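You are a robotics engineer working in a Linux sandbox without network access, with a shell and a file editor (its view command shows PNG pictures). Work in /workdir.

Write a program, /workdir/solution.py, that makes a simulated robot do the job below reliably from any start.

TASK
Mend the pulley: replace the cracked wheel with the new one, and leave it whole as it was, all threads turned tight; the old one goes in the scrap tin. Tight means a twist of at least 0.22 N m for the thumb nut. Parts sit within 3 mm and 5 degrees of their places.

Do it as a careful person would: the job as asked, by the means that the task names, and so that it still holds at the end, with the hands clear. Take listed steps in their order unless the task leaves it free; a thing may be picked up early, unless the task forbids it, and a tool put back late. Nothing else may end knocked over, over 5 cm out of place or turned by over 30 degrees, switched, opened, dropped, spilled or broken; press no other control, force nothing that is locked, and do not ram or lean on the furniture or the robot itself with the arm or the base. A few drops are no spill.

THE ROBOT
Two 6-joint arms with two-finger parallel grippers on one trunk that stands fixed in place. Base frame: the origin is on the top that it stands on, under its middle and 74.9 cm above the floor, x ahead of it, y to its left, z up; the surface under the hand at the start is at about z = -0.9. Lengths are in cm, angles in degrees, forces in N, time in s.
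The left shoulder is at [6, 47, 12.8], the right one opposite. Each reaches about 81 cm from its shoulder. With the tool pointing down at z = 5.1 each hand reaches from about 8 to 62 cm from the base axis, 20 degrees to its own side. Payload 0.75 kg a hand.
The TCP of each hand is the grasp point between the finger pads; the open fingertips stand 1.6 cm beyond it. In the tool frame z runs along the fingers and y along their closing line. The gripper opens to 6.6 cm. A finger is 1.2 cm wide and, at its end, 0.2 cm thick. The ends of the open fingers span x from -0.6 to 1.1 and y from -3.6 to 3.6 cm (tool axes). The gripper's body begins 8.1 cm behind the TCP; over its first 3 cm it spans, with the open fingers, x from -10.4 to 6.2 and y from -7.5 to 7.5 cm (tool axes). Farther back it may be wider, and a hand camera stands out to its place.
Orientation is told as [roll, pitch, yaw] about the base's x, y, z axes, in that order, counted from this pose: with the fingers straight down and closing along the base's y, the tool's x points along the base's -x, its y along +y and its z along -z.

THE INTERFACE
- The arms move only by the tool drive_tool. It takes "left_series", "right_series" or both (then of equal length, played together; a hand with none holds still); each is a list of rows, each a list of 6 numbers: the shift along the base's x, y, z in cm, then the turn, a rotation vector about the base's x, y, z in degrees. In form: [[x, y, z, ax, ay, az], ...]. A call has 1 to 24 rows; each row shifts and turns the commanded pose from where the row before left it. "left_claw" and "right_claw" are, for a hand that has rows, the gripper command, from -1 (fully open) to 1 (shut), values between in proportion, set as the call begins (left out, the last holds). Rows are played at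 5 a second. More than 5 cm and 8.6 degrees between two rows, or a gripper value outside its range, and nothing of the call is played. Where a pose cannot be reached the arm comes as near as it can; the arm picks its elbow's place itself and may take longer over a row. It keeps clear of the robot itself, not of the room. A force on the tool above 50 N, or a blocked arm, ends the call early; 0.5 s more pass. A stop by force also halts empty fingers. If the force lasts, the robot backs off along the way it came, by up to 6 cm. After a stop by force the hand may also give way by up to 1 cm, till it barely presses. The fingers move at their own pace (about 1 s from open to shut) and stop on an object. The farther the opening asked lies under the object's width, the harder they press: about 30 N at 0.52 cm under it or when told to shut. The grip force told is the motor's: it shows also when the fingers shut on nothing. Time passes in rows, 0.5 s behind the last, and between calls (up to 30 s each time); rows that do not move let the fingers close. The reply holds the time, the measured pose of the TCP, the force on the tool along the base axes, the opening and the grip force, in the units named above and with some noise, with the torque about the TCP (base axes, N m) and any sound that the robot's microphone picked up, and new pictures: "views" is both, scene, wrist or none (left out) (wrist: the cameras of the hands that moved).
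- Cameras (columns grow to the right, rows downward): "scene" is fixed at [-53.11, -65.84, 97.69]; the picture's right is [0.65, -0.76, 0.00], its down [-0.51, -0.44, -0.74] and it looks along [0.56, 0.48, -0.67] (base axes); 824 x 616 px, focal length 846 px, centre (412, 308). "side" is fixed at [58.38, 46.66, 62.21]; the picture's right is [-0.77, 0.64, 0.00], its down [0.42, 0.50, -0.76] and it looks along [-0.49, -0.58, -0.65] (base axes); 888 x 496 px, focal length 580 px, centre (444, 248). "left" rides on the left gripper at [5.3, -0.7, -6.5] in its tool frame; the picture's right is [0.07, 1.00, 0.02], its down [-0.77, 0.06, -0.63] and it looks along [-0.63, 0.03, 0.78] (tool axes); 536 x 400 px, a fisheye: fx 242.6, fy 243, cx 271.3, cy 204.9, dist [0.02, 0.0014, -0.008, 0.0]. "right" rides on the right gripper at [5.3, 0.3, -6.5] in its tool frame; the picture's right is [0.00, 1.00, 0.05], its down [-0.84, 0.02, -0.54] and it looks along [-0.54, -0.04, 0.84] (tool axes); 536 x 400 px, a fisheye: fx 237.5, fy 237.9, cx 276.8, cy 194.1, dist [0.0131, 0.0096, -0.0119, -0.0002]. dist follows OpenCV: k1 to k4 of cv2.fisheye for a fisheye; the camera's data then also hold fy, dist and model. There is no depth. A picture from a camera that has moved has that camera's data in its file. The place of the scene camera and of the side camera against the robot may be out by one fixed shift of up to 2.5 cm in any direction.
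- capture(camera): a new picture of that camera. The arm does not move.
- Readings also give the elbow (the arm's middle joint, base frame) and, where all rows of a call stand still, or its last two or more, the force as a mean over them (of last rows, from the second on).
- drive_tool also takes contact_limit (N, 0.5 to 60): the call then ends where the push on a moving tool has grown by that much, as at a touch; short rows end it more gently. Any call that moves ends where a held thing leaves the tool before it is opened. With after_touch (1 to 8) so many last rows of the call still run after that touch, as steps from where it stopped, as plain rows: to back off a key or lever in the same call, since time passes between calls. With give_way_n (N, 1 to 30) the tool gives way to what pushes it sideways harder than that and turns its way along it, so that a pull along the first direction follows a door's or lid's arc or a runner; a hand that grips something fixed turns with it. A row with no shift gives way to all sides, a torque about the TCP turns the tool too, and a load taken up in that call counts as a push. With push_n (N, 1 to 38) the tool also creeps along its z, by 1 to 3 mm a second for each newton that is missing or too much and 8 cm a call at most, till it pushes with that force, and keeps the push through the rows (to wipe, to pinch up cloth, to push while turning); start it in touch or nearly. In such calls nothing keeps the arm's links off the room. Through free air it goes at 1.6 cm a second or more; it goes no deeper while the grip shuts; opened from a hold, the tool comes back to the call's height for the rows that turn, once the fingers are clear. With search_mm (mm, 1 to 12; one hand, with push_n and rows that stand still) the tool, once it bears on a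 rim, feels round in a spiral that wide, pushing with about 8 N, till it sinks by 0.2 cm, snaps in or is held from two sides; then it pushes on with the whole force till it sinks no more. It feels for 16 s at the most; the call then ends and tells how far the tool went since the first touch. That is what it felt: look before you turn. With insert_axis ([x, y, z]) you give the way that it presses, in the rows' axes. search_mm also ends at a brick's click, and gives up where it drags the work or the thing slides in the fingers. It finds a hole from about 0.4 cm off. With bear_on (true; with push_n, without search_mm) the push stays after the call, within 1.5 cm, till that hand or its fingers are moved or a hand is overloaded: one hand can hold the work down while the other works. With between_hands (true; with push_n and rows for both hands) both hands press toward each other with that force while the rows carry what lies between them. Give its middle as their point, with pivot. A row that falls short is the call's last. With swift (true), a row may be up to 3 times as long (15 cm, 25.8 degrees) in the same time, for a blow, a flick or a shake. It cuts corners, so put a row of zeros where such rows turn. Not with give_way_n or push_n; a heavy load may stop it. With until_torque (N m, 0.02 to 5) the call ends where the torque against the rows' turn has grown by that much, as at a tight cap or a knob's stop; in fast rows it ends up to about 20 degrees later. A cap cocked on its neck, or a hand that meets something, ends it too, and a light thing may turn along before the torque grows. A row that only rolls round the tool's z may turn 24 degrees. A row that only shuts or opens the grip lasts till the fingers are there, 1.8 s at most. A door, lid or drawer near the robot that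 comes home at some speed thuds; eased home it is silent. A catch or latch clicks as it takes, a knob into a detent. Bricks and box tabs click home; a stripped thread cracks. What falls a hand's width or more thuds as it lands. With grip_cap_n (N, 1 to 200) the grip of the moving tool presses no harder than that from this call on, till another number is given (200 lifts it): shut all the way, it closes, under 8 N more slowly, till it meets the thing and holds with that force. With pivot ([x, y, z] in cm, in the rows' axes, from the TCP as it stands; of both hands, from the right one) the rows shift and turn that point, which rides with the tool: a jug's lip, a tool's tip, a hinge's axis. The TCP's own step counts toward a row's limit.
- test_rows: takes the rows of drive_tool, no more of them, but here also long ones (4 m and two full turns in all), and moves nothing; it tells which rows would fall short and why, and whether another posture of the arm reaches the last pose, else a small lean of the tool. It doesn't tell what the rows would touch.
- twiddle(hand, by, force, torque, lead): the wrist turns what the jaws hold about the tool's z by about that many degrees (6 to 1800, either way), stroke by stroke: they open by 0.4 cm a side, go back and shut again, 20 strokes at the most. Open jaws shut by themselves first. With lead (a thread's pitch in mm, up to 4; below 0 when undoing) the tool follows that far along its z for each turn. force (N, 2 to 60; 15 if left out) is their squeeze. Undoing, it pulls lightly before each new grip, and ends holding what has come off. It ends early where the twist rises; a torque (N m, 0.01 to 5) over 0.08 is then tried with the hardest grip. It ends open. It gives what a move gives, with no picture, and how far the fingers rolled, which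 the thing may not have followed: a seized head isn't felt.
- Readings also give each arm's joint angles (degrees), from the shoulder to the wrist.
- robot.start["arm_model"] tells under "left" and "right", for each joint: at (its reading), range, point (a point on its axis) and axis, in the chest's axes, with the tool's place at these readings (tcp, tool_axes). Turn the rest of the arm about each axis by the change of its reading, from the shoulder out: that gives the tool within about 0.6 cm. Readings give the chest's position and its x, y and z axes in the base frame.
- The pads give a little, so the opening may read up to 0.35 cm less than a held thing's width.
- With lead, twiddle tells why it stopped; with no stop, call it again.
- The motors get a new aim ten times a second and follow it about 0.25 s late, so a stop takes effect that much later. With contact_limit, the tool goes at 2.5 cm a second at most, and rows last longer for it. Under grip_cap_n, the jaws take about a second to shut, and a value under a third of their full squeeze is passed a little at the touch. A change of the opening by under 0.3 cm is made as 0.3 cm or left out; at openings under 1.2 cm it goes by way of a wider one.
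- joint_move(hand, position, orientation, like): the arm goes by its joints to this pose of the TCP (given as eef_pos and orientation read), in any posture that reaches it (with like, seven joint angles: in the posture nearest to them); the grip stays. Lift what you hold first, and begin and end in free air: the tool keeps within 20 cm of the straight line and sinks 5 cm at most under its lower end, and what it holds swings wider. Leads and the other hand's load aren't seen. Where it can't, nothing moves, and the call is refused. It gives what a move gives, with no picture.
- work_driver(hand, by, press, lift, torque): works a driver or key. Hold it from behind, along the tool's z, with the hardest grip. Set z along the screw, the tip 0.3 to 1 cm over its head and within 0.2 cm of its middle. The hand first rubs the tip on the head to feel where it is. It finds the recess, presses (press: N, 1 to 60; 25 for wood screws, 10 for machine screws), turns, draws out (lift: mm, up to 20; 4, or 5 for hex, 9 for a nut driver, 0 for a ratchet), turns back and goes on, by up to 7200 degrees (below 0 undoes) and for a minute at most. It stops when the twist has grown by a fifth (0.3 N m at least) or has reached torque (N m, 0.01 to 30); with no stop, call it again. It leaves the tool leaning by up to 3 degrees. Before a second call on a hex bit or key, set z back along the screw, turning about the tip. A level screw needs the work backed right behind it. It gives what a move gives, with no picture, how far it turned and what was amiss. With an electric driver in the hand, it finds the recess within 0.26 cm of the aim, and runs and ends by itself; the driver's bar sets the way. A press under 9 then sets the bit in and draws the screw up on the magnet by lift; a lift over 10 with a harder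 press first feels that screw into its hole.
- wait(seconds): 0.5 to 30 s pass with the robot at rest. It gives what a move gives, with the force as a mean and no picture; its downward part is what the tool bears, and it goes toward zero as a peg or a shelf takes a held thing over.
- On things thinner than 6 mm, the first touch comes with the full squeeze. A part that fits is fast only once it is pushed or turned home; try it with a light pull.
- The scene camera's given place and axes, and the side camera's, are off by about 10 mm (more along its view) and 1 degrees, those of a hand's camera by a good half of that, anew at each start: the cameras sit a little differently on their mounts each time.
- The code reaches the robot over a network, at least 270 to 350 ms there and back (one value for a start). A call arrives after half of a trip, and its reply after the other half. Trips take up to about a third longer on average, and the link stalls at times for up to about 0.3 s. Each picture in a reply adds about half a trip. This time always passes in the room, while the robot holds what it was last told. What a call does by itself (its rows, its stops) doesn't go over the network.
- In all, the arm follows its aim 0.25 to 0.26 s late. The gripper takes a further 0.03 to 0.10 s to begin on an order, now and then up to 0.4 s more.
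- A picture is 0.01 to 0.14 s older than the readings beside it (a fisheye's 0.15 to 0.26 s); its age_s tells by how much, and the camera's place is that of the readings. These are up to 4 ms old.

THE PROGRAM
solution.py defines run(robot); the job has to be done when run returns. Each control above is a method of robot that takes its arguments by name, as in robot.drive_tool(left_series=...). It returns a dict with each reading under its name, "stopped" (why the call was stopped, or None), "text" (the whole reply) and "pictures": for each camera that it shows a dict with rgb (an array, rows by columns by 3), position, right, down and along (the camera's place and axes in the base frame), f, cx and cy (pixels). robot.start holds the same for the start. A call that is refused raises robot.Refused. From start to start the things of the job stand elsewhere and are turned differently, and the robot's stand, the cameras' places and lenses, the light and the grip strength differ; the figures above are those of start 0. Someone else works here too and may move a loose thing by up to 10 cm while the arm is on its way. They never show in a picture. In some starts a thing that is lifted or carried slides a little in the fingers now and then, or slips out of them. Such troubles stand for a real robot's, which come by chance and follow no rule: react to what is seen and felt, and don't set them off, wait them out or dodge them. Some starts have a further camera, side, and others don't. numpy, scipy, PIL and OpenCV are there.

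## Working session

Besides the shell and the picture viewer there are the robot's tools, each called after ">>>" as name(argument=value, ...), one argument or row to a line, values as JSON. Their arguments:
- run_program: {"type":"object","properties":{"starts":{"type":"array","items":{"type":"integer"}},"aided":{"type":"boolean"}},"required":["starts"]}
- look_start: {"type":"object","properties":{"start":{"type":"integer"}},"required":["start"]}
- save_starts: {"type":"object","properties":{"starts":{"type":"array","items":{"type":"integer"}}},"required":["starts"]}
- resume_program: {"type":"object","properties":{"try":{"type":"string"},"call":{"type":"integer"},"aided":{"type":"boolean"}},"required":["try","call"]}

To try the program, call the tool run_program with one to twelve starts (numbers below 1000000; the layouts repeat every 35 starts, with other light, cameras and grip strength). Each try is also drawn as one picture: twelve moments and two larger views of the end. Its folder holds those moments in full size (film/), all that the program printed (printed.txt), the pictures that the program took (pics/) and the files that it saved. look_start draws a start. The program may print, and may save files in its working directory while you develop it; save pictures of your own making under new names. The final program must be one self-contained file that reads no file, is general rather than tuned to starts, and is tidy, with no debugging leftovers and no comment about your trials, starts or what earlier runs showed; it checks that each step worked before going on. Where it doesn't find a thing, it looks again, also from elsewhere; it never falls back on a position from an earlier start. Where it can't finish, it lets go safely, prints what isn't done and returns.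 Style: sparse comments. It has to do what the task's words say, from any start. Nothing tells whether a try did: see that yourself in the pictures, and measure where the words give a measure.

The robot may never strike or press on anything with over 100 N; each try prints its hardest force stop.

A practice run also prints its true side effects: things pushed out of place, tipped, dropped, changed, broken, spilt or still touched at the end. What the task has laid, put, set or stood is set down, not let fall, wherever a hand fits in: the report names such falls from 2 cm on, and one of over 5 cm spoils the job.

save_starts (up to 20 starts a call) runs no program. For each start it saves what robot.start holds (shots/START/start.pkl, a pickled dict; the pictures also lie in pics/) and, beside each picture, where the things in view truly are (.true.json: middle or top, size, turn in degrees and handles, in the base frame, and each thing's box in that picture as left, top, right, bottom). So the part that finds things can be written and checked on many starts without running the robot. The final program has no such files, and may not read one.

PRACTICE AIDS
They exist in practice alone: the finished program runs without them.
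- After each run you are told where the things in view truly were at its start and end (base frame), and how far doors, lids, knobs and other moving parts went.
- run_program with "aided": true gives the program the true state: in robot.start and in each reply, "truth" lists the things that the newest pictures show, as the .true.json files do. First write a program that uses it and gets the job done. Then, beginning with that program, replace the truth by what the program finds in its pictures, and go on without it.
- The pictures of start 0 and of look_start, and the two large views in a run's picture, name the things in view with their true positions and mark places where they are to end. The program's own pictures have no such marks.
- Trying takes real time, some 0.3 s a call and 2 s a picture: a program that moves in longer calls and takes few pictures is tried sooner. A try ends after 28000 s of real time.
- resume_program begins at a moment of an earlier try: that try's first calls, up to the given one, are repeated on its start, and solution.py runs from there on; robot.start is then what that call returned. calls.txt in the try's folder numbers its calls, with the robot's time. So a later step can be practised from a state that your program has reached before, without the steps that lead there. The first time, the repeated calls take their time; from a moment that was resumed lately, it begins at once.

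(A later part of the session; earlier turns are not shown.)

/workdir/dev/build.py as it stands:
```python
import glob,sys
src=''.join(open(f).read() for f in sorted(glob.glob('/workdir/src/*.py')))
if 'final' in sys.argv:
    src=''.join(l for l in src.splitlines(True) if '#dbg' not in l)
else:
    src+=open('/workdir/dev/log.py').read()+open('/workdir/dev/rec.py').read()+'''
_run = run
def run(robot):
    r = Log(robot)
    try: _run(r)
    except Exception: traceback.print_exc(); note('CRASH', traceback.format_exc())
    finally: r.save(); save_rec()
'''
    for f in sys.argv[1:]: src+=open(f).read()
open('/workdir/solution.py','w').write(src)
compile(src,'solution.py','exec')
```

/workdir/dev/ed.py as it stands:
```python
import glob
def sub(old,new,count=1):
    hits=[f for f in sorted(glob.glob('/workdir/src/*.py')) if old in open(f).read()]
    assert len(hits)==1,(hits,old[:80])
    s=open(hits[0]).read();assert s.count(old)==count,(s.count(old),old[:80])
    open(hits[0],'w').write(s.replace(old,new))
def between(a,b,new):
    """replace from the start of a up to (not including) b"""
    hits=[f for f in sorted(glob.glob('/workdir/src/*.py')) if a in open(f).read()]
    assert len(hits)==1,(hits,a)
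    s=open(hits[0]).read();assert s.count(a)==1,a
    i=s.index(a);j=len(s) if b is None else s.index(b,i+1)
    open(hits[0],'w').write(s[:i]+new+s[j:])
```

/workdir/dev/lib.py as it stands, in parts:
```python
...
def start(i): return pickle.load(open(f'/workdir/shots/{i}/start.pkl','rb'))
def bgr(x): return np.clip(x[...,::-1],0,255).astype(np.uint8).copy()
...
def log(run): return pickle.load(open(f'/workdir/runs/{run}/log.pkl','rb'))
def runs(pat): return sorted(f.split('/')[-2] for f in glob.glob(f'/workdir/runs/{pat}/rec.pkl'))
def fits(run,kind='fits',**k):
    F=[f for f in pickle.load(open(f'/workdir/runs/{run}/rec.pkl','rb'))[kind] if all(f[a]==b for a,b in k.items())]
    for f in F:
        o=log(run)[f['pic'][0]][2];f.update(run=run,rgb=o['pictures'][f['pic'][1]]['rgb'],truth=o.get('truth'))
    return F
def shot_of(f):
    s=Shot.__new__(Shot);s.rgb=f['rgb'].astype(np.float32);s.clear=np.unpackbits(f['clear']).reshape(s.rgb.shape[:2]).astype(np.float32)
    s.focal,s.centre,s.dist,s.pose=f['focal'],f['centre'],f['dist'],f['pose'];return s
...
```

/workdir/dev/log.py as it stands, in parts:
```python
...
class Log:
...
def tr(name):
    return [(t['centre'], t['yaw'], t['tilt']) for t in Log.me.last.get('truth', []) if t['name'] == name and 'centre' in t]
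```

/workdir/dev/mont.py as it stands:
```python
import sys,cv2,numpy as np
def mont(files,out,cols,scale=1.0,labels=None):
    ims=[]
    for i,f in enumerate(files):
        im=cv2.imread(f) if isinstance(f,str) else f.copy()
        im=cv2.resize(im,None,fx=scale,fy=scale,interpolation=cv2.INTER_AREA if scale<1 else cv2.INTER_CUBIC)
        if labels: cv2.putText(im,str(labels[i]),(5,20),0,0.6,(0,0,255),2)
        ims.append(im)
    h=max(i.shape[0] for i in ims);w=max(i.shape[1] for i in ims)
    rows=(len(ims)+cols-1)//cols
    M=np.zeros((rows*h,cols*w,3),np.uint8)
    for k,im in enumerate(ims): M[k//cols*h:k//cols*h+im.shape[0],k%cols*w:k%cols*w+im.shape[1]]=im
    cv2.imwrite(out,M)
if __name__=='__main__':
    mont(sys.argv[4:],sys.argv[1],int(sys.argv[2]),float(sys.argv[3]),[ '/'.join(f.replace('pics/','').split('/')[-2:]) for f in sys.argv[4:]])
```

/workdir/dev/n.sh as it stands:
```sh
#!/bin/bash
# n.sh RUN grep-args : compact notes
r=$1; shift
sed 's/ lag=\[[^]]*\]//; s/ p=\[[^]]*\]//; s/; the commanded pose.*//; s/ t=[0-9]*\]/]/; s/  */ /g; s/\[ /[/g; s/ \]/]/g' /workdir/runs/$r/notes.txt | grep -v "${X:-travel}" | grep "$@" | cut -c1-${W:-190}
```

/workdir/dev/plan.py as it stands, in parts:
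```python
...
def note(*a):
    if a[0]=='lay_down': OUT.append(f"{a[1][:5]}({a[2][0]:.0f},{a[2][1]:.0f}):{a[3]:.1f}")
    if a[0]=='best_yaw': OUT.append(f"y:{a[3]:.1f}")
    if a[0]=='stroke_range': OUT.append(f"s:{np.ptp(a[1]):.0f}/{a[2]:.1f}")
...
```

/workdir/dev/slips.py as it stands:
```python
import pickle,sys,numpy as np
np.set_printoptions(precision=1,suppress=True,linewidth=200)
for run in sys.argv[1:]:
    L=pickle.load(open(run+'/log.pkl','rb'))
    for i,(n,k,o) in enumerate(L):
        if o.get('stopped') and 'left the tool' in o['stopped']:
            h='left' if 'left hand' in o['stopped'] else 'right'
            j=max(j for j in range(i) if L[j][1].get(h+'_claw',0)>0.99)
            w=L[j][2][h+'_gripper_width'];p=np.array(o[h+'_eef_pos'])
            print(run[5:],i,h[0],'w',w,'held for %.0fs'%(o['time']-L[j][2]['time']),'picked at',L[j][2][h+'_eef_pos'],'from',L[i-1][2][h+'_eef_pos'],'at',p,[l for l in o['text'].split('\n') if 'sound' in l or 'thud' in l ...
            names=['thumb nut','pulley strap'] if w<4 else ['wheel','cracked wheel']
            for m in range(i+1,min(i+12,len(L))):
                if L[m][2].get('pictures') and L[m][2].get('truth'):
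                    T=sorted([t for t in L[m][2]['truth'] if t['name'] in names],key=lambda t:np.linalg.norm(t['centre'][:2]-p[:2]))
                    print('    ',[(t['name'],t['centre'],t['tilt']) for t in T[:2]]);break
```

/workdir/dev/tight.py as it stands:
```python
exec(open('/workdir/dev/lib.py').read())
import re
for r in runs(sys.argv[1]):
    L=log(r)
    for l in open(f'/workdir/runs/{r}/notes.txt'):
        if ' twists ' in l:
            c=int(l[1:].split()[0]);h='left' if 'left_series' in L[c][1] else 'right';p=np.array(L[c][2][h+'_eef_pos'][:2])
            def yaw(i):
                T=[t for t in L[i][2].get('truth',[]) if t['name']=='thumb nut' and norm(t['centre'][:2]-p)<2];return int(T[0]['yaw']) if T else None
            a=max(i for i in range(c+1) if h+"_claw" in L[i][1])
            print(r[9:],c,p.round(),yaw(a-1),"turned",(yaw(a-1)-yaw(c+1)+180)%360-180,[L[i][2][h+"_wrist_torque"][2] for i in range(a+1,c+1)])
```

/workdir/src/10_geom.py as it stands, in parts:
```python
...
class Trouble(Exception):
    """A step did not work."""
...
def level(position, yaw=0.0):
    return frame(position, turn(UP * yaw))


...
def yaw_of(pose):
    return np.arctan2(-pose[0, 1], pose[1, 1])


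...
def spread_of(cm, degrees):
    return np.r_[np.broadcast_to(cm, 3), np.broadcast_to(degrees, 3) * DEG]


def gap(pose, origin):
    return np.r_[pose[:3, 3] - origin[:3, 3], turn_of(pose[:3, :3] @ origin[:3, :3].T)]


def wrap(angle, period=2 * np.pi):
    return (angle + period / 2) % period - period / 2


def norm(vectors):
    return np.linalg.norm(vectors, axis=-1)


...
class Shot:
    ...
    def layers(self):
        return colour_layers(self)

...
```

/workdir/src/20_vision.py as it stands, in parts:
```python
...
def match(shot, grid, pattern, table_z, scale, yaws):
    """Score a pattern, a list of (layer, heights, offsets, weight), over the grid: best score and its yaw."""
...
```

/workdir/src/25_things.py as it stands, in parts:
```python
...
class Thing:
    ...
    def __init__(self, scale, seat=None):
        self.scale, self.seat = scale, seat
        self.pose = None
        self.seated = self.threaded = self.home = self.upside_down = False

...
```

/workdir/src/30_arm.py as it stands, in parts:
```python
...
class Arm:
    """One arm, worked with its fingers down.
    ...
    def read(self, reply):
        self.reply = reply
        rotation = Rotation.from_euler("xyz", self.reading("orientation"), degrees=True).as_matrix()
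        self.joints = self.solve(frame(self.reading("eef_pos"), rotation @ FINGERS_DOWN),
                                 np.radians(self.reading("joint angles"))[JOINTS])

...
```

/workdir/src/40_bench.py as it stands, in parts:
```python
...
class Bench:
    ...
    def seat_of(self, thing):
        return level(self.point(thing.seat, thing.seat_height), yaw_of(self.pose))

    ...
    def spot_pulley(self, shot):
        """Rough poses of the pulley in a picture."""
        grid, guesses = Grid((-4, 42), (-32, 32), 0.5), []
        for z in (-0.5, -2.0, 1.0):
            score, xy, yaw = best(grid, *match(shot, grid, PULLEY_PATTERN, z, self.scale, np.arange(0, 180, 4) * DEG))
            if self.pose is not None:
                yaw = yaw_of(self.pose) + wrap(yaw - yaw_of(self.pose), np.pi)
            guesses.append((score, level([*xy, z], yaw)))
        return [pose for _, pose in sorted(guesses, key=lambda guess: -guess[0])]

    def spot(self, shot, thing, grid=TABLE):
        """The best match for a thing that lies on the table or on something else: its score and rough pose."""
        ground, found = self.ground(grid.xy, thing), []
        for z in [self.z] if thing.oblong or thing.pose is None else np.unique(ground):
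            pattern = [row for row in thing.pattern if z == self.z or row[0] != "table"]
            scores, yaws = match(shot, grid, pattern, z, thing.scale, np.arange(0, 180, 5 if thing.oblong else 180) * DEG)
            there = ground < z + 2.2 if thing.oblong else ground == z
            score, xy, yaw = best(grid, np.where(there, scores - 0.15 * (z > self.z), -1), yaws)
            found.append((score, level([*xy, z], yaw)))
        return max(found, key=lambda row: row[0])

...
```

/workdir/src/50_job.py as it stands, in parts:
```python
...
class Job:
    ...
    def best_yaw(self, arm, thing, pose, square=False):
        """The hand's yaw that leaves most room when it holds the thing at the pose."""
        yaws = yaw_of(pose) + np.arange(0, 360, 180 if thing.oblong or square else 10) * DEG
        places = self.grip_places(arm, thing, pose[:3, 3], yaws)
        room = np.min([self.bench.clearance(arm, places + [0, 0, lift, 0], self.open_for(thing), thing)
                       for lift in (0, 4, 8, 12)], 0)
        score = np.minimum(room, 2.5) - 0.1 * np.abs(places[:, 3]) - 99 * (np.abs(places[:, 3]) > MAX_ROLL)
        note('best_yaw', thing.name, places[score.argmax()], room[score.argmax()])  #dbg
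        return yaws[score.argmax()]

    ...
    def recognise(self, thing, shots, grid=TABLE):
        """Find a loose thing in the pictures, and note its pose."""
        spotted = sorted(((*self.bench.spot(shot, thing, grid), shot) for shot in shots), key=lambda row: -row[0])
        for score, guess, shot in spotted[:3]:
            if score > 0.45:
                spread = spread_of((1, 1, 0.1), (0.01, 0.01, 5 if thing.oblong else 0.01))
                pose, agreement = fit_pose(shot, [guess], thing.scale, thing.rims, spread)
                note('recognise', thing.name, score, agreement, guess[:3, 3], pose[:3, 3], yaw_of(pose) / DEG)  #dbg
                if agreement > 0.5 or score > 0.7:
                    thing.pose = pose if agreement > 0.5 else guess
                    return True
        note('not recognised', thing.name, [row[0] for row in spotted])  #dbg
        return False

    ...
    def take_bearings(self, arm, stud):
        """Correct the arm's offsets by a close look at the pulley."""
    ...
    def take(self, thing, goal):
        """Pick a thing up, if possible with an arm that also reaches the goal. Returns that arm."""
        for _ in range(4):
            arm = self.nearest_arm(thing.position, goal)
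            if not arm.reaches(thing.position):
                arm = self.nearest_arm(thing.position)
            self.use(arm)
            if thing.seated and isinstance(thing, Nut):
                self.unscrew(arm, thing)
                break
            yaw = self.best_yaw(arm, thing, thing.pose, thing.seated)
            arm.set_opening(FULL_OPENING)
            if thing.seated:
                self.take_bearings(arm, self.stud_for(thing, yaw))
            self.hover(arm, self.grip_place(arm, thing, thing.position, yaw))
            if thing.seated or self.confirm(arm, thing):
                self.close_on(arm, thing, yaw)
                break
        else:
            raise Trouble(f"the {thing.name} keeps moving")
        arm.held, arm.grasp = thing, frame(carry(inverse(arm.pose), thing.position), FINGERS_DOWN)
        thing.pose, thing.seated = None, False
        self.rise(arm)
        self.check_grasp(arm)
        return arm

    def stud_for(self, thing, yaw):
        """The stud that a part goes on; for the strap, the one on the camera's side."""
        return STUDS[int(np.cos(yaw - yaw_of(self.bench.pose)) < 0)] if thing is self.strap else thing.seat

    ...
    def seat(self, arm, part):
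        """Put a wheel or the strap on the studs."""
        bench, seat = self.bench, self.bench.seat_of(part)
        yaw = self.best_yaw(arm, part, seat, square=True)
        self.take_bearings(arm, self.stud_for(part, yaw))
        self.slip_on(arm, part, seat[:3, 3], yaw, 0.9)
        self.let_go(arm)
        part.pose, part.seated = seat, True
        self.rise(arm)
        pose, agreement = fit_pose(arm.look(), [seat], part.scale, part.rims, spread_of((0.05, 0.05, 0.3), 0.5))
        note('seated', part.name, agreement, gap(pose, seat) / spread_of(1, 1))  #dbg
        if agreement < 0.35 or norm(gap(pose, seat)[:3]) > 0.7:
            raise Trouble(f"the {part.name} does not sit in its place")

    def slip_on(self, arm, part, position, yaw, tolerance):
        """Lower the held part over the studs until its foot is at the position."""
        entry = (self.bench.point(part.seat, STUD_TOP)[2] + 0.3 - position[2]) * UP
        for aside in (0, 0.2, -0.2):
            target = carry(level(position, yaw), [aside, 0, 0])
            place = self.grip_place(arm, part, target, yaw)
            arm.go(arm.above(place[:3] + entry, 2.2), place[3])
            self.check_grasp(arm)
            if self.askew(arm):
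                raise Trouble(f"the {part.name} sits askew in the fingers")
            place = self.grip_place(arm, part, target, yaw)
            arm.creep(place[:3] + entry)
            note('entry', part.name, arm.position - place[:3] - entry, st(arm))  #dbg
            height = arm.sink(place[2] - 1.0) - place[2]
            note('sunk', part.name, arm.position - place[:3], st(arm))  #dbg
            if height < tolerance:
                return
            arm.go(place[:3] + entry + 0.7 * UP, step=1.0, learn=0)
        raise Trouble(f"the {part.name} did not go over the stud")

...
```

```bash
cd /workdir && python - <<'EOF'
exec(open('dev/ed.py').read())
sub("""        self.scale, self.seat = scale, seat
""","""        self.scale, self.seat, self.seat_yaw = scale, seat, 0.0
""")
sub("thing.seat_height), yaw_of(self.pose))","thing.seat_height), yaw_of(self.pose) + thing.seat_yaw)")
sub("""        note('best_yaw',""","""        score[0] += thing.oblong and not thing.seated  # so that it goes back the same way round
        note('best_yaw',""")
sub("""            if thing.seated:
                self.take_bearings(arm, self.stud_for(thing, yaw))
""","""            if thing.seated:
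                thing.seat_yaw = yaw - yaw_of(self.bench.pose)
                self.take_bearings(arm, self.stud_for(thing, yaw))
""")
sub("""            found.append((score, level([*xy, z], yaw)))
        return max(found""","""            found.append((score, level([*xy, z], same_way(yaw, thing.pose))))
        return max(found""")
sub("""            if self.pose is not None:
                yaw = yaw_of(self.pose) + wrap(yaw - yaw_of(self.pose), np.pi)
            guesses.append((score, level([*xy, z], yaw)))
""","""            guesses.append((score, level([*xy, z], same_way(yaw, self.pose))))
""")
sub("""def norm(vectors):""",'''def same_way(yaw, pose):
    """The yaw or its opposite, whichever is nearer to that of the pose, if there is one."""
    return yaw if pose is None else yaw_of(pose) + wrap(yaw - yaw_of(pose), np.pi)


def norm(vectors):''')
sub("""                if agreement > 0.5 or score > 0.7:
                    thing.pose = pose if agreement > 0.5 else guess""","""                if agreement > 0.45 or score > 0.7:
                    thing.pose = pose if agreement > 0.45 else guess""")
sub("norm(gap(pose, seat)[:3]) > 0.7","norm(gap(pose, seat)[:3]) > 1.0")
sub("for aside in (0, 0.2, -0.2):","for aside in (0, 0, 0.15, -0.15):")
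EOF
python dev/build.py
```

```text
(no output)
```

>>> run_program(
  starts=[80,86,22,93,95,97,98,99,100,102,103,104],
  aided=true,
)

```text
start 80: the program ran to its end; ended at 1256 s after 702 calls; force stops 0; side effects: none; picture: runs/022_start80/film.png
truly, at the start (base frame, cm): wheel middle [17.9, 11.0, 4.9], turned -84.0 degrees; wheel middle [33.0, -9.1, 0.7], turned 52.0 degrees; pulley strap middle [18.4, 6.3, 6.5], turned -84.0 degrees; thumb nut middle [17.9, 11.0, 7.9], turned -84.0 degrees; thumb nut middle [18.9, 1.6, 7.9], turned -84.0 degrees; cracked wheel middle [18.9, 1.6, 4.9], turned -84.0 degrees; scrap tin top [19.0, -25.6, 0.2], turned -115.0 degrees; leaflet middle [52.1, 7.2, 13.6], turned -82.0 degrees; scrap tin middle [19.0, -25.6, 1.2], turned -115.0 degrees
truly, at the end (base frame, cm): wheel middle [17.9, 11.0, 4.9], turned -84.0 degrees; wheel middle [18.9, 1.5, 4.9], turned 107.0 degrees; pulley strap middle [18.3, 6.2, 6.5], turned -84.0 degrees; thumb nut middle [17.9, 11.0, 7.9], turned 76.0 degrees; thumb nut middle [18.9, 1.6, 7.9], turned 75.0 degrees; cracked wheel middle [18.7, -25.5, 1.0], turned 129.0 degrees; scrap tin top [18.9, -25.6, 0.2], turned -115.0 degrees; scrap tin middle [18.9, -25.6, 1.2], turned -115.0 degrees; leaflet middle [52.1, 7.2, 13.6], turned -82.0 degrees
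Trying again: the scrap tin was not found
The pulley is mended.

start 86: the program ran to its end; ended at 952 s after 471 calls; force stops 0; side effects: none; picture: runs/022_start86/film.png
truly, at the start (base frame, cm): wheel middle [17.9, -1.7, 3.5], turned -89.0 degrees; wheel middle [4.8, -9.6, -0.3], turned 133.0 degrees; pulley strap middle [18.0, -5.9, 4.9], turned -89.0 degrees; thumb nut middle [17.9, -1.7, 6.1], turned -89.0 degrees; thumb nut middle [18.1, -10.1, 6.1], turned -89.0 degrees; cracked wheel middle [18.1, -10.1, 3.5], turned -89.0 degrees; scrap tin top [16.9, -25.6, -0.6], turned -74.0 degrees; scrap tin middle [16.9, -25.6, 0.3], turned -74.0 degrees
truly, at the end (base frame, cm): wheel middle [17.9, -1.7, 3.5], turned -89.0 degrees; wheel middle [4.8, -9.6, -0.3], turned 133.0 degrees; pulley strap middle [33.4, -27.7, -0.5], turned -134.0 degrees; thumb nut middle [31.9, -19.2, -0.2], turned 152.0 degrees; thumb nut middle [29.7, -11.6, -0.2], turned 107.0 degrees; cracked wheel middle [17.5, -25.5, 0.1], turned -134.0 degrees; scrap tin top [16.9, -25.5, -0.6], turned -74.0 degrees; scrap tin middle [16.9, -25.5, 0.3], turned -74.0 degrees; leaflet middle [45.1, 5.1, 11.6], turned -78.0 degrees
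Trying again: the cracked wheel was not found
Trying again: the cracked wheel was not found
Trying again: the cracked wheel was not found
Trying again: the cracked wheel was not found
Trying again: the cracked wheel was not found
Trying again: the cracked wheel was not found
Trying again: the cracked wheel was not found
Gave up: the cracked wheel was not found. Not done: put the cracked wheel in the tin; fit the new wheel; put the strap back; screw the first nut on; screw the second nut on; tighten the first nut; tighten the second nut; go over the first nut again; go over the second nut again.

start 22: the program ran to its end; ended at 1281 s after 728 calls; force stops 0; side effects: none; picture: runs/022_start22/film.png
truly, at the start (base frame, cm): wheel middle [1.1, -23.4, 0.5], turned -113.0 degrees; wheel middle [17.6, -0.7, 4.4], turned -90.0 degrees; pulley strap middle [17.6, 3.7, 5.9], turned -90.0 degrees; thumb nut middle [17.6, 8.1, 7.1], turned -90.0 degrees; thumb nut middle [17.6, -0.7, 7.1], turned -90.0 degrees; cracked wheel middle [17.6, 8.1, 4.4], turned -90.0 degrees; scrap tin top [27.4, -20.8, 0.2], turned -107.0 degrees; scrap tin middle [27.4, -20.8, 1.2], turned -107.0 degrees; leaflet middle [47.1, 14.8, 12.2], turned -98.0 degrees
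truly, at the end (base frame, cm): wheel middle [17.6, 8.1, 4.4], turned -10.0 degrees; wheel middle [17.6, -0.7, 4.4], turned -90.0 degrees; pulley strap middle [17.5, 3.7, 5.9], turned -90.0 degrees; thumb nut middle [17.6, 8.1, 7.1], turned 166.0 degrees; thumb nut middle [17.6, -0.7, 7.1], turned -149.0 degrees; cracked wheel middle [27.4, -20.8, 0.9], turned 44.0 degrees; scrap tin top [27.4, -20.8, 0.2], turned -107.0 degrees; scrap tin middle [27.4, -20.8, 1.2], turned -107.0 degrees; leaflet middle [47.1, 14.8, 12.2], turned -98.0 degrees
Trying again: the new wheel is not seen under the hand
The pulley is mended.

start 93: the program ran to its end; ended at 1138 s after 632 calls; force stops 0; side effects: none; picture: runs/022_start93/film.png
truly, at the start (base frame, cm): wheel middle [31.4, -7.2, 0.3], turned -148.0 degrees; wheel middle [15.5, -6.0, 4.1], turned 94.0 degrees; pulley strap middle [15.8, -10.4, 5.5], turned 94.0 degrees; thumb nut middle [16.1, -14.7, 6.8], turned 94.0 degrees; thumb nut middle [15.5, -6.0, 6.8], turned 94.0 degrees; cracked wheel middle [16.1, -14.7, 4.1], turned 94.0 degrees; scrap tin top [21.6, 17.3, -0.1], turned 165.0 degrees; scrap tin middle [21.6, 17.3, 0.8], turned 165.0 degrees
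truly, at the end (base frame, cm): wheel middle [16.2, -14.7, 4.1], turned -114.0 degrees; wheel middle [15.5, -6.0, 4.1], turned 94.0 degrees; pulley strap middle [15.9, -10.4, 5.5], turned 94.0 degrees; thumb nut middle [16.1, -14.7, 6.8], turned -137.0 degrees; thumb nut middle [15.5, -6.0, 6.8], turned -129.0 degrees; cracked wheel middle [21.2, 16.5, 0.6], turned -62.0 degrees; scrap tin top [21.6, 17.3, -0.1], turned 165.0 degrees; scrap tin middle [21.6, 17.3, 0.8], turned 165.0 degrees
Trying again: the new wheel is not seen under the hand
The pulley is mended.

start 95: the program ran to its end; ended at 1076 s after 596 calls; force stops 0; side effects: none; picture: runs/022_start95/film.png
truly, at the start (base frame, cm): wheel middle [14.6, 15.4, 4.7], turned -85.0 degrees; wheel middle [2.1, 14.1, 0.5], turned -106.0 degrees; pulley strap middle [15.0, 10.7, 6.3], turned -85.0 degrees; thumb nut middle [14.6, 15.4, 7.7], turned -85.0 degrees; thumb nut middle [15.5, 6.0, 7.7], turned -85.0 degrees; cracked wheel middle [15.5, 6.0, 4.7], turned -85.0 degrees; scrap tin top [4.2, -17.6, 0.1], turned -115.0 degrees
truly, at the end (base frame, cm): wheel middle [14.6, 15.4, 4.7], turned -85.0 degrees; wheel middle [15.4, 6.0, 4.7], turned -41.0 degrees; pulley strap middle [15.0, 10.6, 6.3], turned -85.0 degrees; thumb nut middle [14.6, 15.4, 7.7], turned -67.0 degrees; thumb nut middle [15.5, 6.0, 7.7], turned 136.0 degrees; cracked wheel middle [4.5, -17.7, 0.9], turned -56.0 degrees; scrap tin top [4.2, -17.6, 0.1], turned -115.0 degrees; scrap tin middle [4.2, -17.6, 1.1], turned -115.0 degrees; leaflet middle [42.2, -0.4, 13.7], turned -77.0 degrees
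The pulley is mended.

start 97: the program ran to its end; ended at 1277 s after 720 calls; force stops 0; side effects: none; picture: runs/022_start97/film.png
truly, at the start (base frame, cm): wheel middle [5.1, -10.7, 0.6], turned -108.0 degrees; wheel middle [14.7, -5.4, 4.8], turned -87.0 degrees; pulley strap middle [14.5, -0.6, 6.3], turned -87.0 degrees; thumb nut middle [14.2, 4.1, 7.7], turned -87.0 degrees; thumb nut middle [14.7, -5.4, 7.7], turned -87.0 degrees; cracked wheel middle [14.2, 4.1, 4.8], turned -87.0 degrees; scrap tin top [17.1, -21.1, 0.1], turned -84.0 degrees; leaflet middle [41.2, -6.8, 14.0], turned -83.0 degrees; scrap tin middle [17.1, -21.1, 1.1], turned -84.0 degrees
truly, at the end (base frame, cm): wheel middle [14.2, 4.2, 4.8], turned -171.0 degrees; wheel middle [14.7, -5.4, 4.8], turned -87.0 degrees; pulley strap middle [14.5, -0.6, 6.3], turned -87.0 degrees; thumb nut middle [14.2, 4.1, 7.7], turned -102.0 degrees; thumb nut middle [14.7, -5.4, 7.7], turned -79.0 degrees; cracked wheel middle [17.1, -20.2, 0.9], turned -144.0 degrees; scrap tin top [17.1, -21.0, 0.1], turned -84.0 degrees; scrap tin middle [17.1, -21.0, 1.1], turned -84.0 degrees; leaflet middle [41.2, -6.8, 14.0], turned -83.0 degrees
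Trying again: the strap did not go over the stud
Trying again: stopped in row 17 (right hand): the held thing left the tool; the commanded pose is now the measured one
The pulley is mended.

start 98: the program ran to its end; ended at 1089 s after 631 calls; force stops 0; side effects: none; picture: runs/022_start98/film.png
truly, at the start (base frame, cm): wheel middle [14.3, -8.7, 4.2], turned 96.0 degrees; wheel middle [17.7, 16.3, 0.6], turned -28.0 degrees; pulley strap middle [13.9, -4.6, 5.6], turned 96.0 degrees; thumb nut middle [14.3, -8.7, 6.8], turned 96.0 degrees; thumb nut middle [13.4, -0.6, 6.8], turned 96.0 degrees; cracked wheel middle [13.4, -0.6, 4.2], turned 96.0 degrees; scrap tin top [0.8, 22.7, 0.3], turned 149.0 degrees; scrap tin middle [0.8, 22.7, 1.2], turned 149.0 degrees
truly, at the end (base frame, cm): wheel middle [14.3, -8.7, 4.2], turned 96.0 degrees; wheel middle [13.4, -0.6, 4.2], turned -42.0 degrees; pulley strap middle [13.9, -4.7, 5.6], turned 96.0 degrees; thumb nut middle [14.3, -8.7, 6.8], turned -95.0 degrees; thumb nut middle [13.4, -0.6, 6.8], turned -79.0 degrees; cracked wheel middle [0.7, 22.4, 1.0], turned 88.0 degrees; scrap tin top [0.7, 22.5, 0.3], turned 149.0 degrees; scrap tin middle [0.7, 22.5, 1.2], turned 149.0 degrees
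The pulley is mended.

start 99: the program ran to its end; ended at 1073 s after 620 calls; force stops 0; side effects: none; picture: runs/022_start99/film.png
truly, at the start (base frame, cm): wheel middle [3.5, -9.1, -0.2], turned -1.0 degrees; wheel middle [17.1, 5.9, 4.0], turned -93.0 degrees; pulley strap middle [17.3, 10.5, 5.5], turned -93.0 degrees; thumb nut middle [17.5, 15.2, 6.9], turned -93.0 degrees; thumb nut middle [17.1, 5.9, 6.9], turned -93.0 degrees; cracked wheel middle [17.5, 15.2, 4.0], turned -93.0 degrees; scrap tin top [21.4, -23.3, -0.6], turned -96.0 degrees; leaflet middle [44.2, 3.5, 11.5], turned -96.0 degrees; scrap tin middle [21.4, -23.3, 0.4], turned -96.0 degrees
truly, at the end (base frame, cm): wheel middle [17.5, 15.3, 4.0], turned -84.0 degrees; wheel middle [17.1, 5.9, 4.0], turned -93.0 degrees; pulley strap middle [17.3, 10.6, 5.5], turned -93.0 degrees; thumb nut middle [17.5, 15.2, 6.9], turned -171.0 degrees; thumb nut middle [17.1, 5.9, 6.9], turned -36.0 degrees; cracked wheel middle [21.5, -22.8, 0.2], turned 25.0 degrees; scrap tin top [21.4, -23.3, -0.6], turned -96.0 degrees; scrap tin middle [21.4, -23.3, 0.4], turned -96.0 degrees; leaflet middle [44.2, 3.5, 11.5], turned -96.0 degrees
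The pulley is mended.

start 100: the program ran to its end; ended at 1154 s after 667 calls; force stops 0; side effects: none; picture: runs/022_start100/film.png
truly, at the start (base frame, cm): wheel middle [15.5, -15.4, 0.6], turned -51.0 degrees; wheel middle [15.8, 3.3, 4.5], turned -95.0 degrees; pulley strap middle [16.2, 7.7, 6.0], turned -95.0 degrees; thumb nut middle [16.6, 12.1, 7.3], turned -95.0 degrees; thumb nut middle [15.8, 3.3, 7.3], turned -95.0 degrees; cracked wheel middle [16.6, 12.1, 4.5], turned -95.0 degrees; scrap tin top [27.1, -22.5, 0.3], turned -102.0 degrees; leaflet middle [38.5, 10.5, 12.2], turned -82.0 degrees; scrap tin middle [27.1, -22.5, 1.2], turned -102.0 degrees
truly, at the end (base frame, cm): wheel middle [16.6, 12.1, 4.5], turned 143.0 degrees; wheel middle [15.8, 3.3, 4.5], turned -95.0 degrees; pulley strap middle [16.1, 7.7, 6.0], turned -95.0 degrees; thumb nut middle [16.6, 12.1, 7.3], turned -129.0 degrees; thumb nut middle [15.8, 3.3, 7.3], turned -157.0 degrees; cracked wheel middle [27.1, -22.3, 1.0], turned -2.0 degrees; scrap tin top [27.1, -22.5, 0.3], turned -102.0 degrees; scrap tin middle [27.1, -22.5, 1.2], turned -102.0 degrees; leaflet middle [38.5, 10.5, 12.2], turned -82.0 degrees
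The pulley is mended.

start 102: the program ran to its end; ended at 1184 s after 674 calls; force stops 0; side effects: none; picture: runs/022_start102/film.png
truly, at the start (base frame, cm): wheel middle [15.5, 14.2, 5.0], turned -89.0 degrees; wheel middle [12.4, -9.4, 0.8], turned 153.0 degrees; pulley strap middle [15.6, 9.5, 6.6], turned -89.0 degrees; thumb nut middle [15.5, 14.2, 8.0], turned -89.0 degrees; thumb nut middle [15.7, 4.7, 8.0], turned -89.0 degrees; cracked wheel middle [15.7, 4.7, 5.0], turned -89.0 degrees; scrap tin top [26.1, -11.4, 0.4], turned -93.0 degrees; leaflet middle [45.2, 8.1, 12.9], turned -88.0 degrees; scrap tin middle [26.1, -11.4, 1.4], turned -93.0 degrees
truly, at the end (base frame, cm): wheel middle [15.5, 14.2, 5.0], turned -89.0 degrees; wheel middle [15.7, 4.7, 5.0], turned 154.0 degrees; pulley strap middle [15.5, 9.6, 6.6], turned -89.0 degrees; thumb nut middle [15.5, 14.2, 8.0], turned 70.0 degrees; thumb nut middle [15.7, 4.7, 8.0], turned 1.0 degrees; cracked wheel middle [26.3, -11.4, 1.2], turned 129.0 degrees; scrap tin top [26.2, -11.4, 0.4], turned -93.0 degrees; scrap tin middle [26.2, -11.4, 1.4], turned -93.0 degrees; leaflet middle [45.2, 8.1, 12.9], turned -88.0 degrees
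Trying again: stopped in row 4 (left hand): the held thing left the tool; the commanded pose is now the measured one
Trying again: stopped in row 17 (right hand): the held thing left the tool; the commanded pose is now the measured one
The pulley is mended.

start 103: the program ran to its end; ended at 1206 s after 702 calls; force stops 0; side effects: none; picture: runs/022_start103/film.png
truly, at the start (base frame, cm): wheel middle [30.6, 7.0, 0.3], turned -133.0 degrees; wheel middle [17.0, -2.4, 4.0], turned 94.0 degrees; pulley strap middle [17.3, -6.6, 5.4], turned 94.0 degrees; thumb nut middle [17.6, -10.8, 6.7], turned 94.0 degrees; thumb nut middle [17.0, -2.4, 6.7], turned 94.0 degrees; cracked wheel middle [17.6, -10.8, 4.0], turned 94.0 degrees; scrap tin top [16.7, 27.8, -0.1], turned 134.0 degrees; scrap tin middle [16.7, 27.8, 0.9], turned 134.0 degrees
truly, at the end (base frame, cm): wheel middle [17.7, -10.8, 4.0], turned -78.0 degrees; wheel middle [17.0, -2.4, 4.0], turned 94.0 degrees; pulley strap middle [17.3, -6.6, 5.4], turned 95.0 degrees; thumb nut middle [17.6, -10.8, 6.7], turned -149.0 degrees; thumb nut middle [17.0, -2.4, 6.7], turned -112.0 degrees; cracked wheel middle [16.7, 27.7, 0.7], turned -95.0 degrees; scrap tin top [16.7, 27.8, -0.1], turned 134.0 degrees; scrap tin middle [16.7, 27.8, 0.9], turned 134.0 degrees; leaflet middle [-17.0, -15.7, 13.1], turned 91.0 degrees
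Trying again: stopped in row 6 (right hand): the held thing left the tool; the commanded pose is now the measured one
The pulley is mended.

start 104: the program ran to its end; ended at 1164 s after 687 calls; force stops 0; side effects: none; picture: runs/022_start104/film.png
truly, at the start (base frame, cm): wheel middle [0.7, -20.1, -0.1], turned 163.0 degrees; wheel middle [15.0, 6.3, 4.1], turned -84.0 degrees; pulley strap middle [14.5, 11.0, 5.6], turned -84.0 degrees; thumb nut middle [14.0, 15.6, 7.0], turned -84.0 degrees; thumb nut middle [15.0, 6.3, 7.0], turned -84.0 degrees; cracked wheel middle [14.0, 15.6, 4.1], turned -84.0 degrees; scrap tin top [12.2, -9.5, -0.5], turned 10.0 degrees; leaflet middle [42.8, 10.0, 12.0], turned -103.0 degrees; scrap tin middle [12.2, -9.5, 0.4], turned 10.0 degrees
truly, at the end (base frame, cm): wheel middle [14.0, 15.6, 4.1], turned 101.0 degrees; wheel middle [15.0, 6.3, 4.1], turned -84.0 degrees; pulley strap middle [14.4, 10.9, 5.6], turned -84.0 degrees; thumb nut middle [14.0, 15.6, 7.0], turned -165.0 degrees; thumb nut middle [15.0, 6.3, 7.0], turned -134.0 degrees; cracked wheel middle [12.0, -9.5, 0.3], turned 73.0 degrees; scrap tin top [12.2, -9.5, -0.5], turned 10.0 degrees; scrap tin middle [12.2, -9.5, 0.4], turned 10.0 degrees; leaflet middle [42.8, 10.0, 12.0], turned -103.0 degrees
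Trying again: stopped in row 6 (left hand): the held thing left the tool; the commanded pose is now the measured one
The pulley is mended.
```

```bash
cd /workdir; W=160 dev/n.sh 022_start86 -E "recognise" | head -16; W=200 dev/n.sh 022_start80 -E "recognise" | head -14
cat > dev/w6.py <<'EOF'
exec(open('/workdir/dev/lib.py').read())
import re
ims=[];labs=[]
for r,key,names in (('022_start86','not recognised cracked',('wood','brass','steel')),('022_start80','not recognised scrap',('steel','table','glint'))):
    C=[int(l[1:].split()[0]) for l in open(f'/workdir/runs/{r}/notes.txt') if key in l]
    S={f['pic'][0]:f for f in fits(r,'shots')}
    for c in [c for c in C if c in S][:2] if '86' in r else [c for c in S if S[c]['pic'][1]=='right'][:1]:
        s=shot_of(S[c]);ims.append(bgr(s.rgb));labs.append(f'{r} {c}')
        ims.append(bgr(np.dstack([127*(1+s.layers[n]*s.clear) for n in names])));labs.append(str(names))
mont(ims,'/tmp/w.png',2,labels=labs)
EOF
python dev/w6.py
```

```text
[23] recognise scrap tin 0.70 0.93 [16.4 -25.2 -1.51] [16.73 -25.29 -1.82] 106.77
[23] recognise new wheel 1.00 0.92 [4.8 -9.6 -1.51] [4.65 -9.47 -1.66] 0.00
[225] recognise scrap tin 0.69 0.99 [16.63 -25.09 -1.51] [17.09 -25.23 -1.89] 106.61
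[242] recognise cracked wheel 0.59 0.25 [20.08 -17.37 1.25] [19.82 -18. 1.25] 0.00
[242] not recognised cracked wheel [np.float64(0.5937140345573425)]
[244] recognise cracked wheel 0.62 0.32 [14.4 -17.2 1.25] [15.13 -17.98 1.26] -0.00
[244] not recognised cracked wheel [np.float64(0.6223576426506042)]
[246] recognise cracked wheel 0.65 0.35 [20.8 -17.2 1.25] [20.4 -17.96 1.27] 0.00
[246] not recognised cracked wheel [np.float64(0.6520663261413574)]
[248] recognise cracked wheel 0.59 0.15 [14.8 -16.4 1.25] [15.34 -15.41 1.26] -0.00
[248] not recognised cracked wheel [np.float64(0.594063675403595)]
[250] recognise cracked wheel 0.59 0.22 [14.8 -16. 1.25] [15.15 -15.41 1.25] -0.00
[250] not recognised cracked wheel [np.float64(0.5861928820610046)]
[252] recognise cracked wheel 0.60 0.32 [14. -16.4 1.25] [12.91 -15.71 1.25] -0.00
[252] not recognised cracked wheel [np.float64(0.5957389235496521)]
[254] recognise cracked wheel 0.51 0.18 [15.2 -15.6 1.25] [15.59 -14.99 1.26] -0.00
[23] recognise scrap tin 1.00 0.93 [18.4 -25.6 -0.49] [18.41 -25.47 -0.22] 64.73
[23] recognise new wheel 0.68 0.96 [32.4 -9.2 -0.49] [32.65 -8.99 -0.5] 0.00
[228] recognise scrap tin 0.98 0.96 [18.31 -25.57 -0.49] [18.29 -25.45 -0.12] 64.82
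[245] recognise cracked wheel 0.84 0.89 [18.15 -25.6 0.18] [18.2 -25.5 0.11] -0.00
[247] not recognised scrap tin [np.float64(0.26364338397979736)]
[249] not recognised scrap tin [np.float64(0.21557998657226562)]
[251] not recognised scrap tin [np.float64(0.2119152992963791)]
[253] not recognised scrap tin [np.float64(0.2832220792770386)]
[255] not recognised scrap tin [np.float64(0.4036121964454651)]
[257] recognise scrap tin 0.45 0.72 [45.2 -9.6 -0.49] [45.55 -9.49 -0.45] 97.78
[259] not recognised scrap tin [np.float64(0.24511021375656128)]
[261] not recognised scrap tin [np.float64(0.33428969979286194)]
[264] not recognised scrap tin [np.float64(0.35425880551338196)]
[267] not recognised scrap tin [np.float64(0.21293854713439941)]
```

View /tmp/w.png

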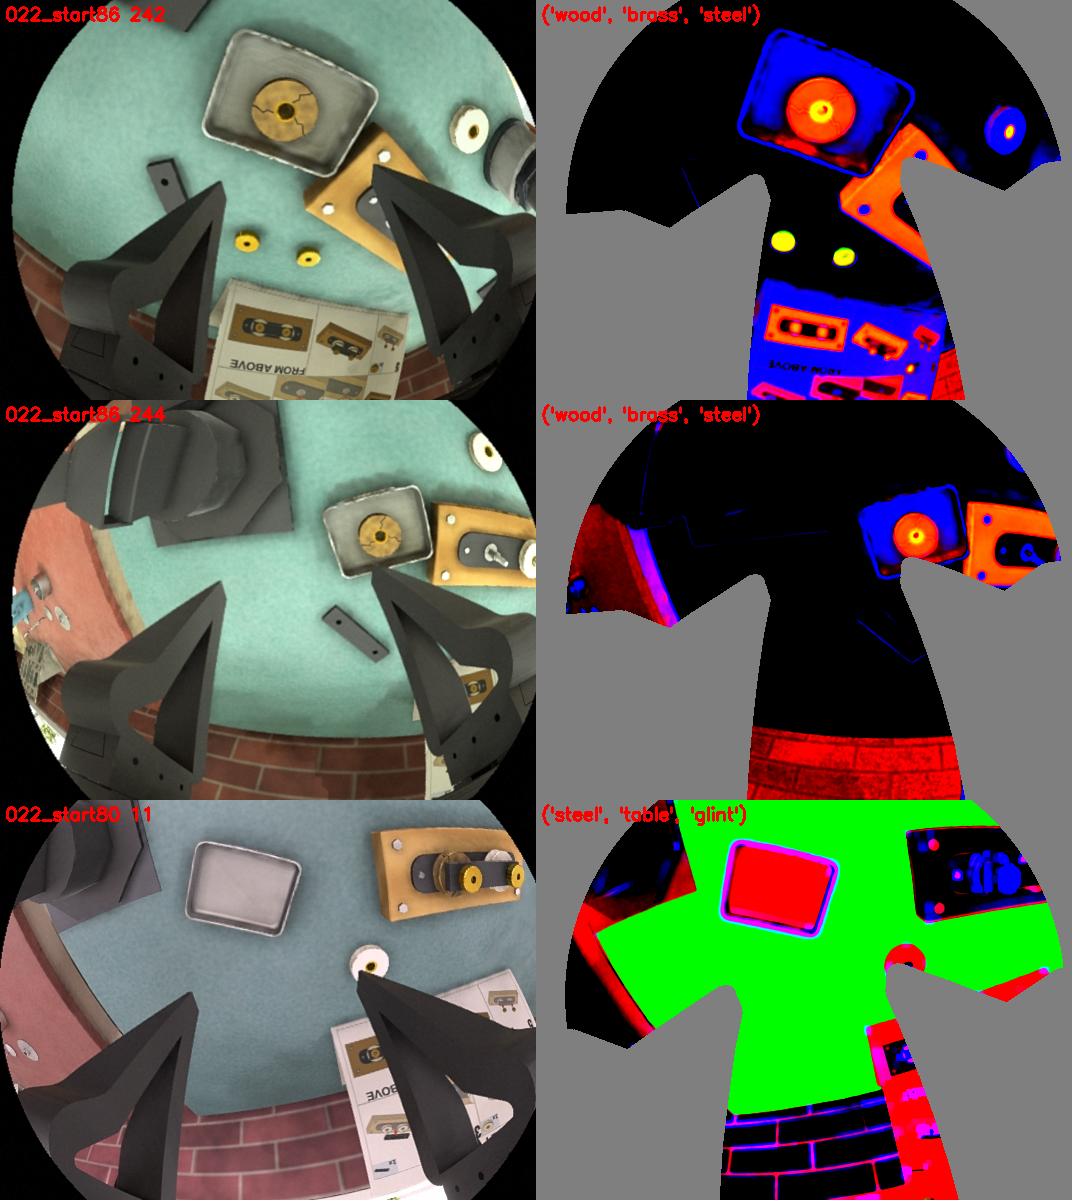

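```bash
cd /workdir && cat > dev/recog.py <<'EOF'
exec(open('/workdir/dev/lib.py').read())
import re
N={'new wheel':'wheel','strap':'pulley strap'};out=[]
for r in sum([runs(p) for p in sys.argv[1:]],[]):
    L=log(r)
    for l in open(f'/workdir/runs/{r}/notes.txt'):
        m=re.match(r'\[(\d+) t=\d+\] recognise ([a-z ]+) ([\d.]+) ([\d.]+) \[(.*?)\] \[(.*?)\]',l)
        if m:
            c=int(m[1]);p=np.array(m[6].split(),float);n=N.get(m[2],m[2])
            d=min([norm(np.array(t.get('centre',t.get('top')))[:2]-p[:2]) for i in {c,c-1,c-2,min(c+3,len(L)-1),*(range(c) if c<30 else [])} for t in L[i][2].get('truth',[]) if t['name']==n]+[99])
            out.append((m[2],float(m[3]),float(m[4]),round(d,1),r,c))
for n in sorted({o[0] for o in out}):
    O=[o for o in out if o[0]==n];T=sorted([o for o in O if o[3]<2],key=lambda o:o[1]+o[2]);F=sorted([o for o in O if o[3]>=2],key=lambda o:-o[1]-o[2])
    print(n,len(T),len(F));print('  true',*[f'{o[1]}/{o[2]} {o[4][:3]}_{o[4][9:]}:{o[5]};' for o in T[:6]]);print('  false',*[f'{o[1]}/{o[2]} d={o[3]} {o[4][:3]}_{o[4][9:]}:{o[5]};' for o in F[:6]])
EOF
python dev/recog.py '017*' '02*'; python dev/slips.py runs/022_* | cut -c1-220; python dev/tight.py '022_*' | awk '{printf "%s:%s ", $1, $0~/turned/ ? substr($0,index($0,"turned")+7,2) : ""}'
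```

```text
cracked wheel 46 88
  true 0.48/0.99 017_13:284; 0.5/0.99 022_80:294; 0.77/0.81 020_18:266; 0.82/0.81 022_93:267; 0.85/0.78 022_95:240; 0.74/0.9 022_104:281;
  false 0.65/0.35 d=8.1 022_86:246; 0.65/0.32 d=8.0 022_86:362; 0.65/0.32 d=8.0 022_86:449; 0.65/0.31 d=8.0 022_86:275; 0.65/0.31 d=8.1 022_86:304; 0.6/0.36 d=10.8 022_86:455;
new wheel 102 0
  true 0.52/0.92 020_18:275; 0.93/0.51 020_26:23; 0.54/0.93 020_18:46; 0.72/0.76 022_93:279; 0.55/0.94 020_18:299; 0.56/0.96 021_108:26;
  false
scrap tin 128 1
  true 0.58/0.54 017_9:251; 0.61/0.54 017_9:271; 0.64/0.56 017_24:280; 0.74/0.51 021_102:23; 0.79/0.46 022_22:23; 0.79/0.46 022_22:251;
  false 0.45/0.72 d=31.1 022_80:257;
strap 28 0
  true 0.93/0.91 017_15:302; 0.87/1.0 022_93:350; 0.9/0.99 020_12:292; 1.0/0.89 022_104:393; 0.92/0.99 022_99:350; 1.0/0.92 022_104:373;
  false
thumb nut 60 2
  true 0.83/0.7 020_18:491; 0.59/1.0 017_13:439; 0.67/1.0 020_11:336; 0.69/1.0 022_95:338; 0.71/1.0 020_11:330; 0.71/1.0 020_11:426;
  false 0.98/0.77 d=99 022_102:136; 0.95/0.72 d=99 022_102:133;
022_start102 127 l w 3.1 held for 20s picked at [15.44, 14.2, 9.82] from [29.42, 11.14, 13.76] at [29.5 11.6  8.1] ['heard: thud']
022_start102 296 r w 5.92 held for 10s picked at [16.11, 4.42, 6.05] from [16.2, 4.49, 13.81] at [ 31.7 -25.1  24.2] ['heard: thud']
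     [('cracked wheel', [29.8, -21.7, 0.8], 0), ('wheel', [12.4, -9.4, 0.8], 0)]
022_start103 171 r w 3.02 held for 2s picked at [17.51, -6.43, 6.72] from [17.51, -6.43, 6.72] at [17.6 -6.4 12.3] []
     [('pulley strap', [17.3, -6.6, 5.4], 0), ('thumb nut', [31.0, -10.9, 0.3], 0)]
022_start104 387 l w 3.36 held for 2s picked at [30.0, 35.36, 0.92] from [30.0, 35.36, 0.92] at [30.1 35.3  5. ] []
     [('pulley strap', [30.3, 35.4, -0.3], 0), ('thumb nut', [26.8, 28.5, 0.0], 0)]
022_start97 511 r w 3.15 held for 8s picked at [14.64, -4.81, 8.3] from [14.65, -4.81, 8.3] at [16.7 -5.4  8.3] []
     [('thumb nut', [14.7, -5.4, 7.7], 0), ('pulley strap', [14.5, -0.6, 6.3], 0)]
100:7  100:0  100:2  100:0  102:6  102:0  102:1  102:0  103:10 103:1  103:1  103:1  104:4  104:0  104:1  104:0  22:8  22:1  22:1  22:0  80:4  80:0  80:2  80:0  93:9  93:1  93:1  93:1  95:8  95:0  95:2  95:1  97:9  97:1  97:1  97:0  98:9  98:1  98:3  98:1  99:2  99:0  99:0  99:0  
```

```bash
cd /workdir && python - <<'EOF'
exec(open('dev/ed.py').read())
sub("if score > 0.45:","if score > 0.5:")
sub("spread_of((1, 1, 0.1), (0.01, 0.01, 5 if","spread_of((1, 1, 0.01), (0.01, 0.01, 5 if")
sub("there = ground < z + 2.2 if","there = ground < z + 2.4 if")
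EOF
cat > dev/slip.py <<'EOF'

def _inject(rate=1/110, most=7):
    play = Arm.play; S = dict(n=0, busy=False, rng=None)
    def slipping(self, aims, opening=None, picture=False, **options):
        import sys
        S['rng'] = S['rng'] or np.random.default_rng(int(abs(Log.me.start['left_eef_pos'][0]) * 1000) + SEED)
        names = []; f = sys._getframe(1)
        while f: names.append(f.f_code.co_name); f = f.f_back
        if self.held and not S['busy'] and S['n'] < most and names[0] == 'go' and 'sink' not in names and 'comes_off' not in names and self.held.name in KINDS:
            k = int(S['rng'].geometric(rate))
            if k < len(aims):
                S['busy'] = True; S['n'] += 1
                try:
                    play(self, aims[:k])
                    play(self, (list(aims[k:k + 2]) + [aims[min(k + 1, len(aims) - 1)]] * 2), opening=self.held.width + 0.3)
                    play(self, [self.aim], opening=0)
                    self.place = np.r_[self.position, self.roll]
                    play(self, [self.aim] * 8, picture=True)
                    note('INJECTED', self.held.name, names[1:4], self.position, tr({'new wheel': 'wheel', 'strap': 'pulley strap'}.get(self.held.name, self.held.name)))
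                finally: S['busy'] = False
                raise Trouble('slip')
        return play(self, aims, opening, picture, **options)
    Arm.play = slipping
SEED = 0
KINDS = ('thumb nut', 'strap', 'new wheel', 'cracked wheel')
_inject()
_steps = Job.steps
Job.steps = lambda self: _steps(self)[:9]
_print = print
def print(s):
    if not s.startswith('Trying'): _print(s[:90])
EOF
python dev/build.py dev/slip.py
```

```text
(no output)
```

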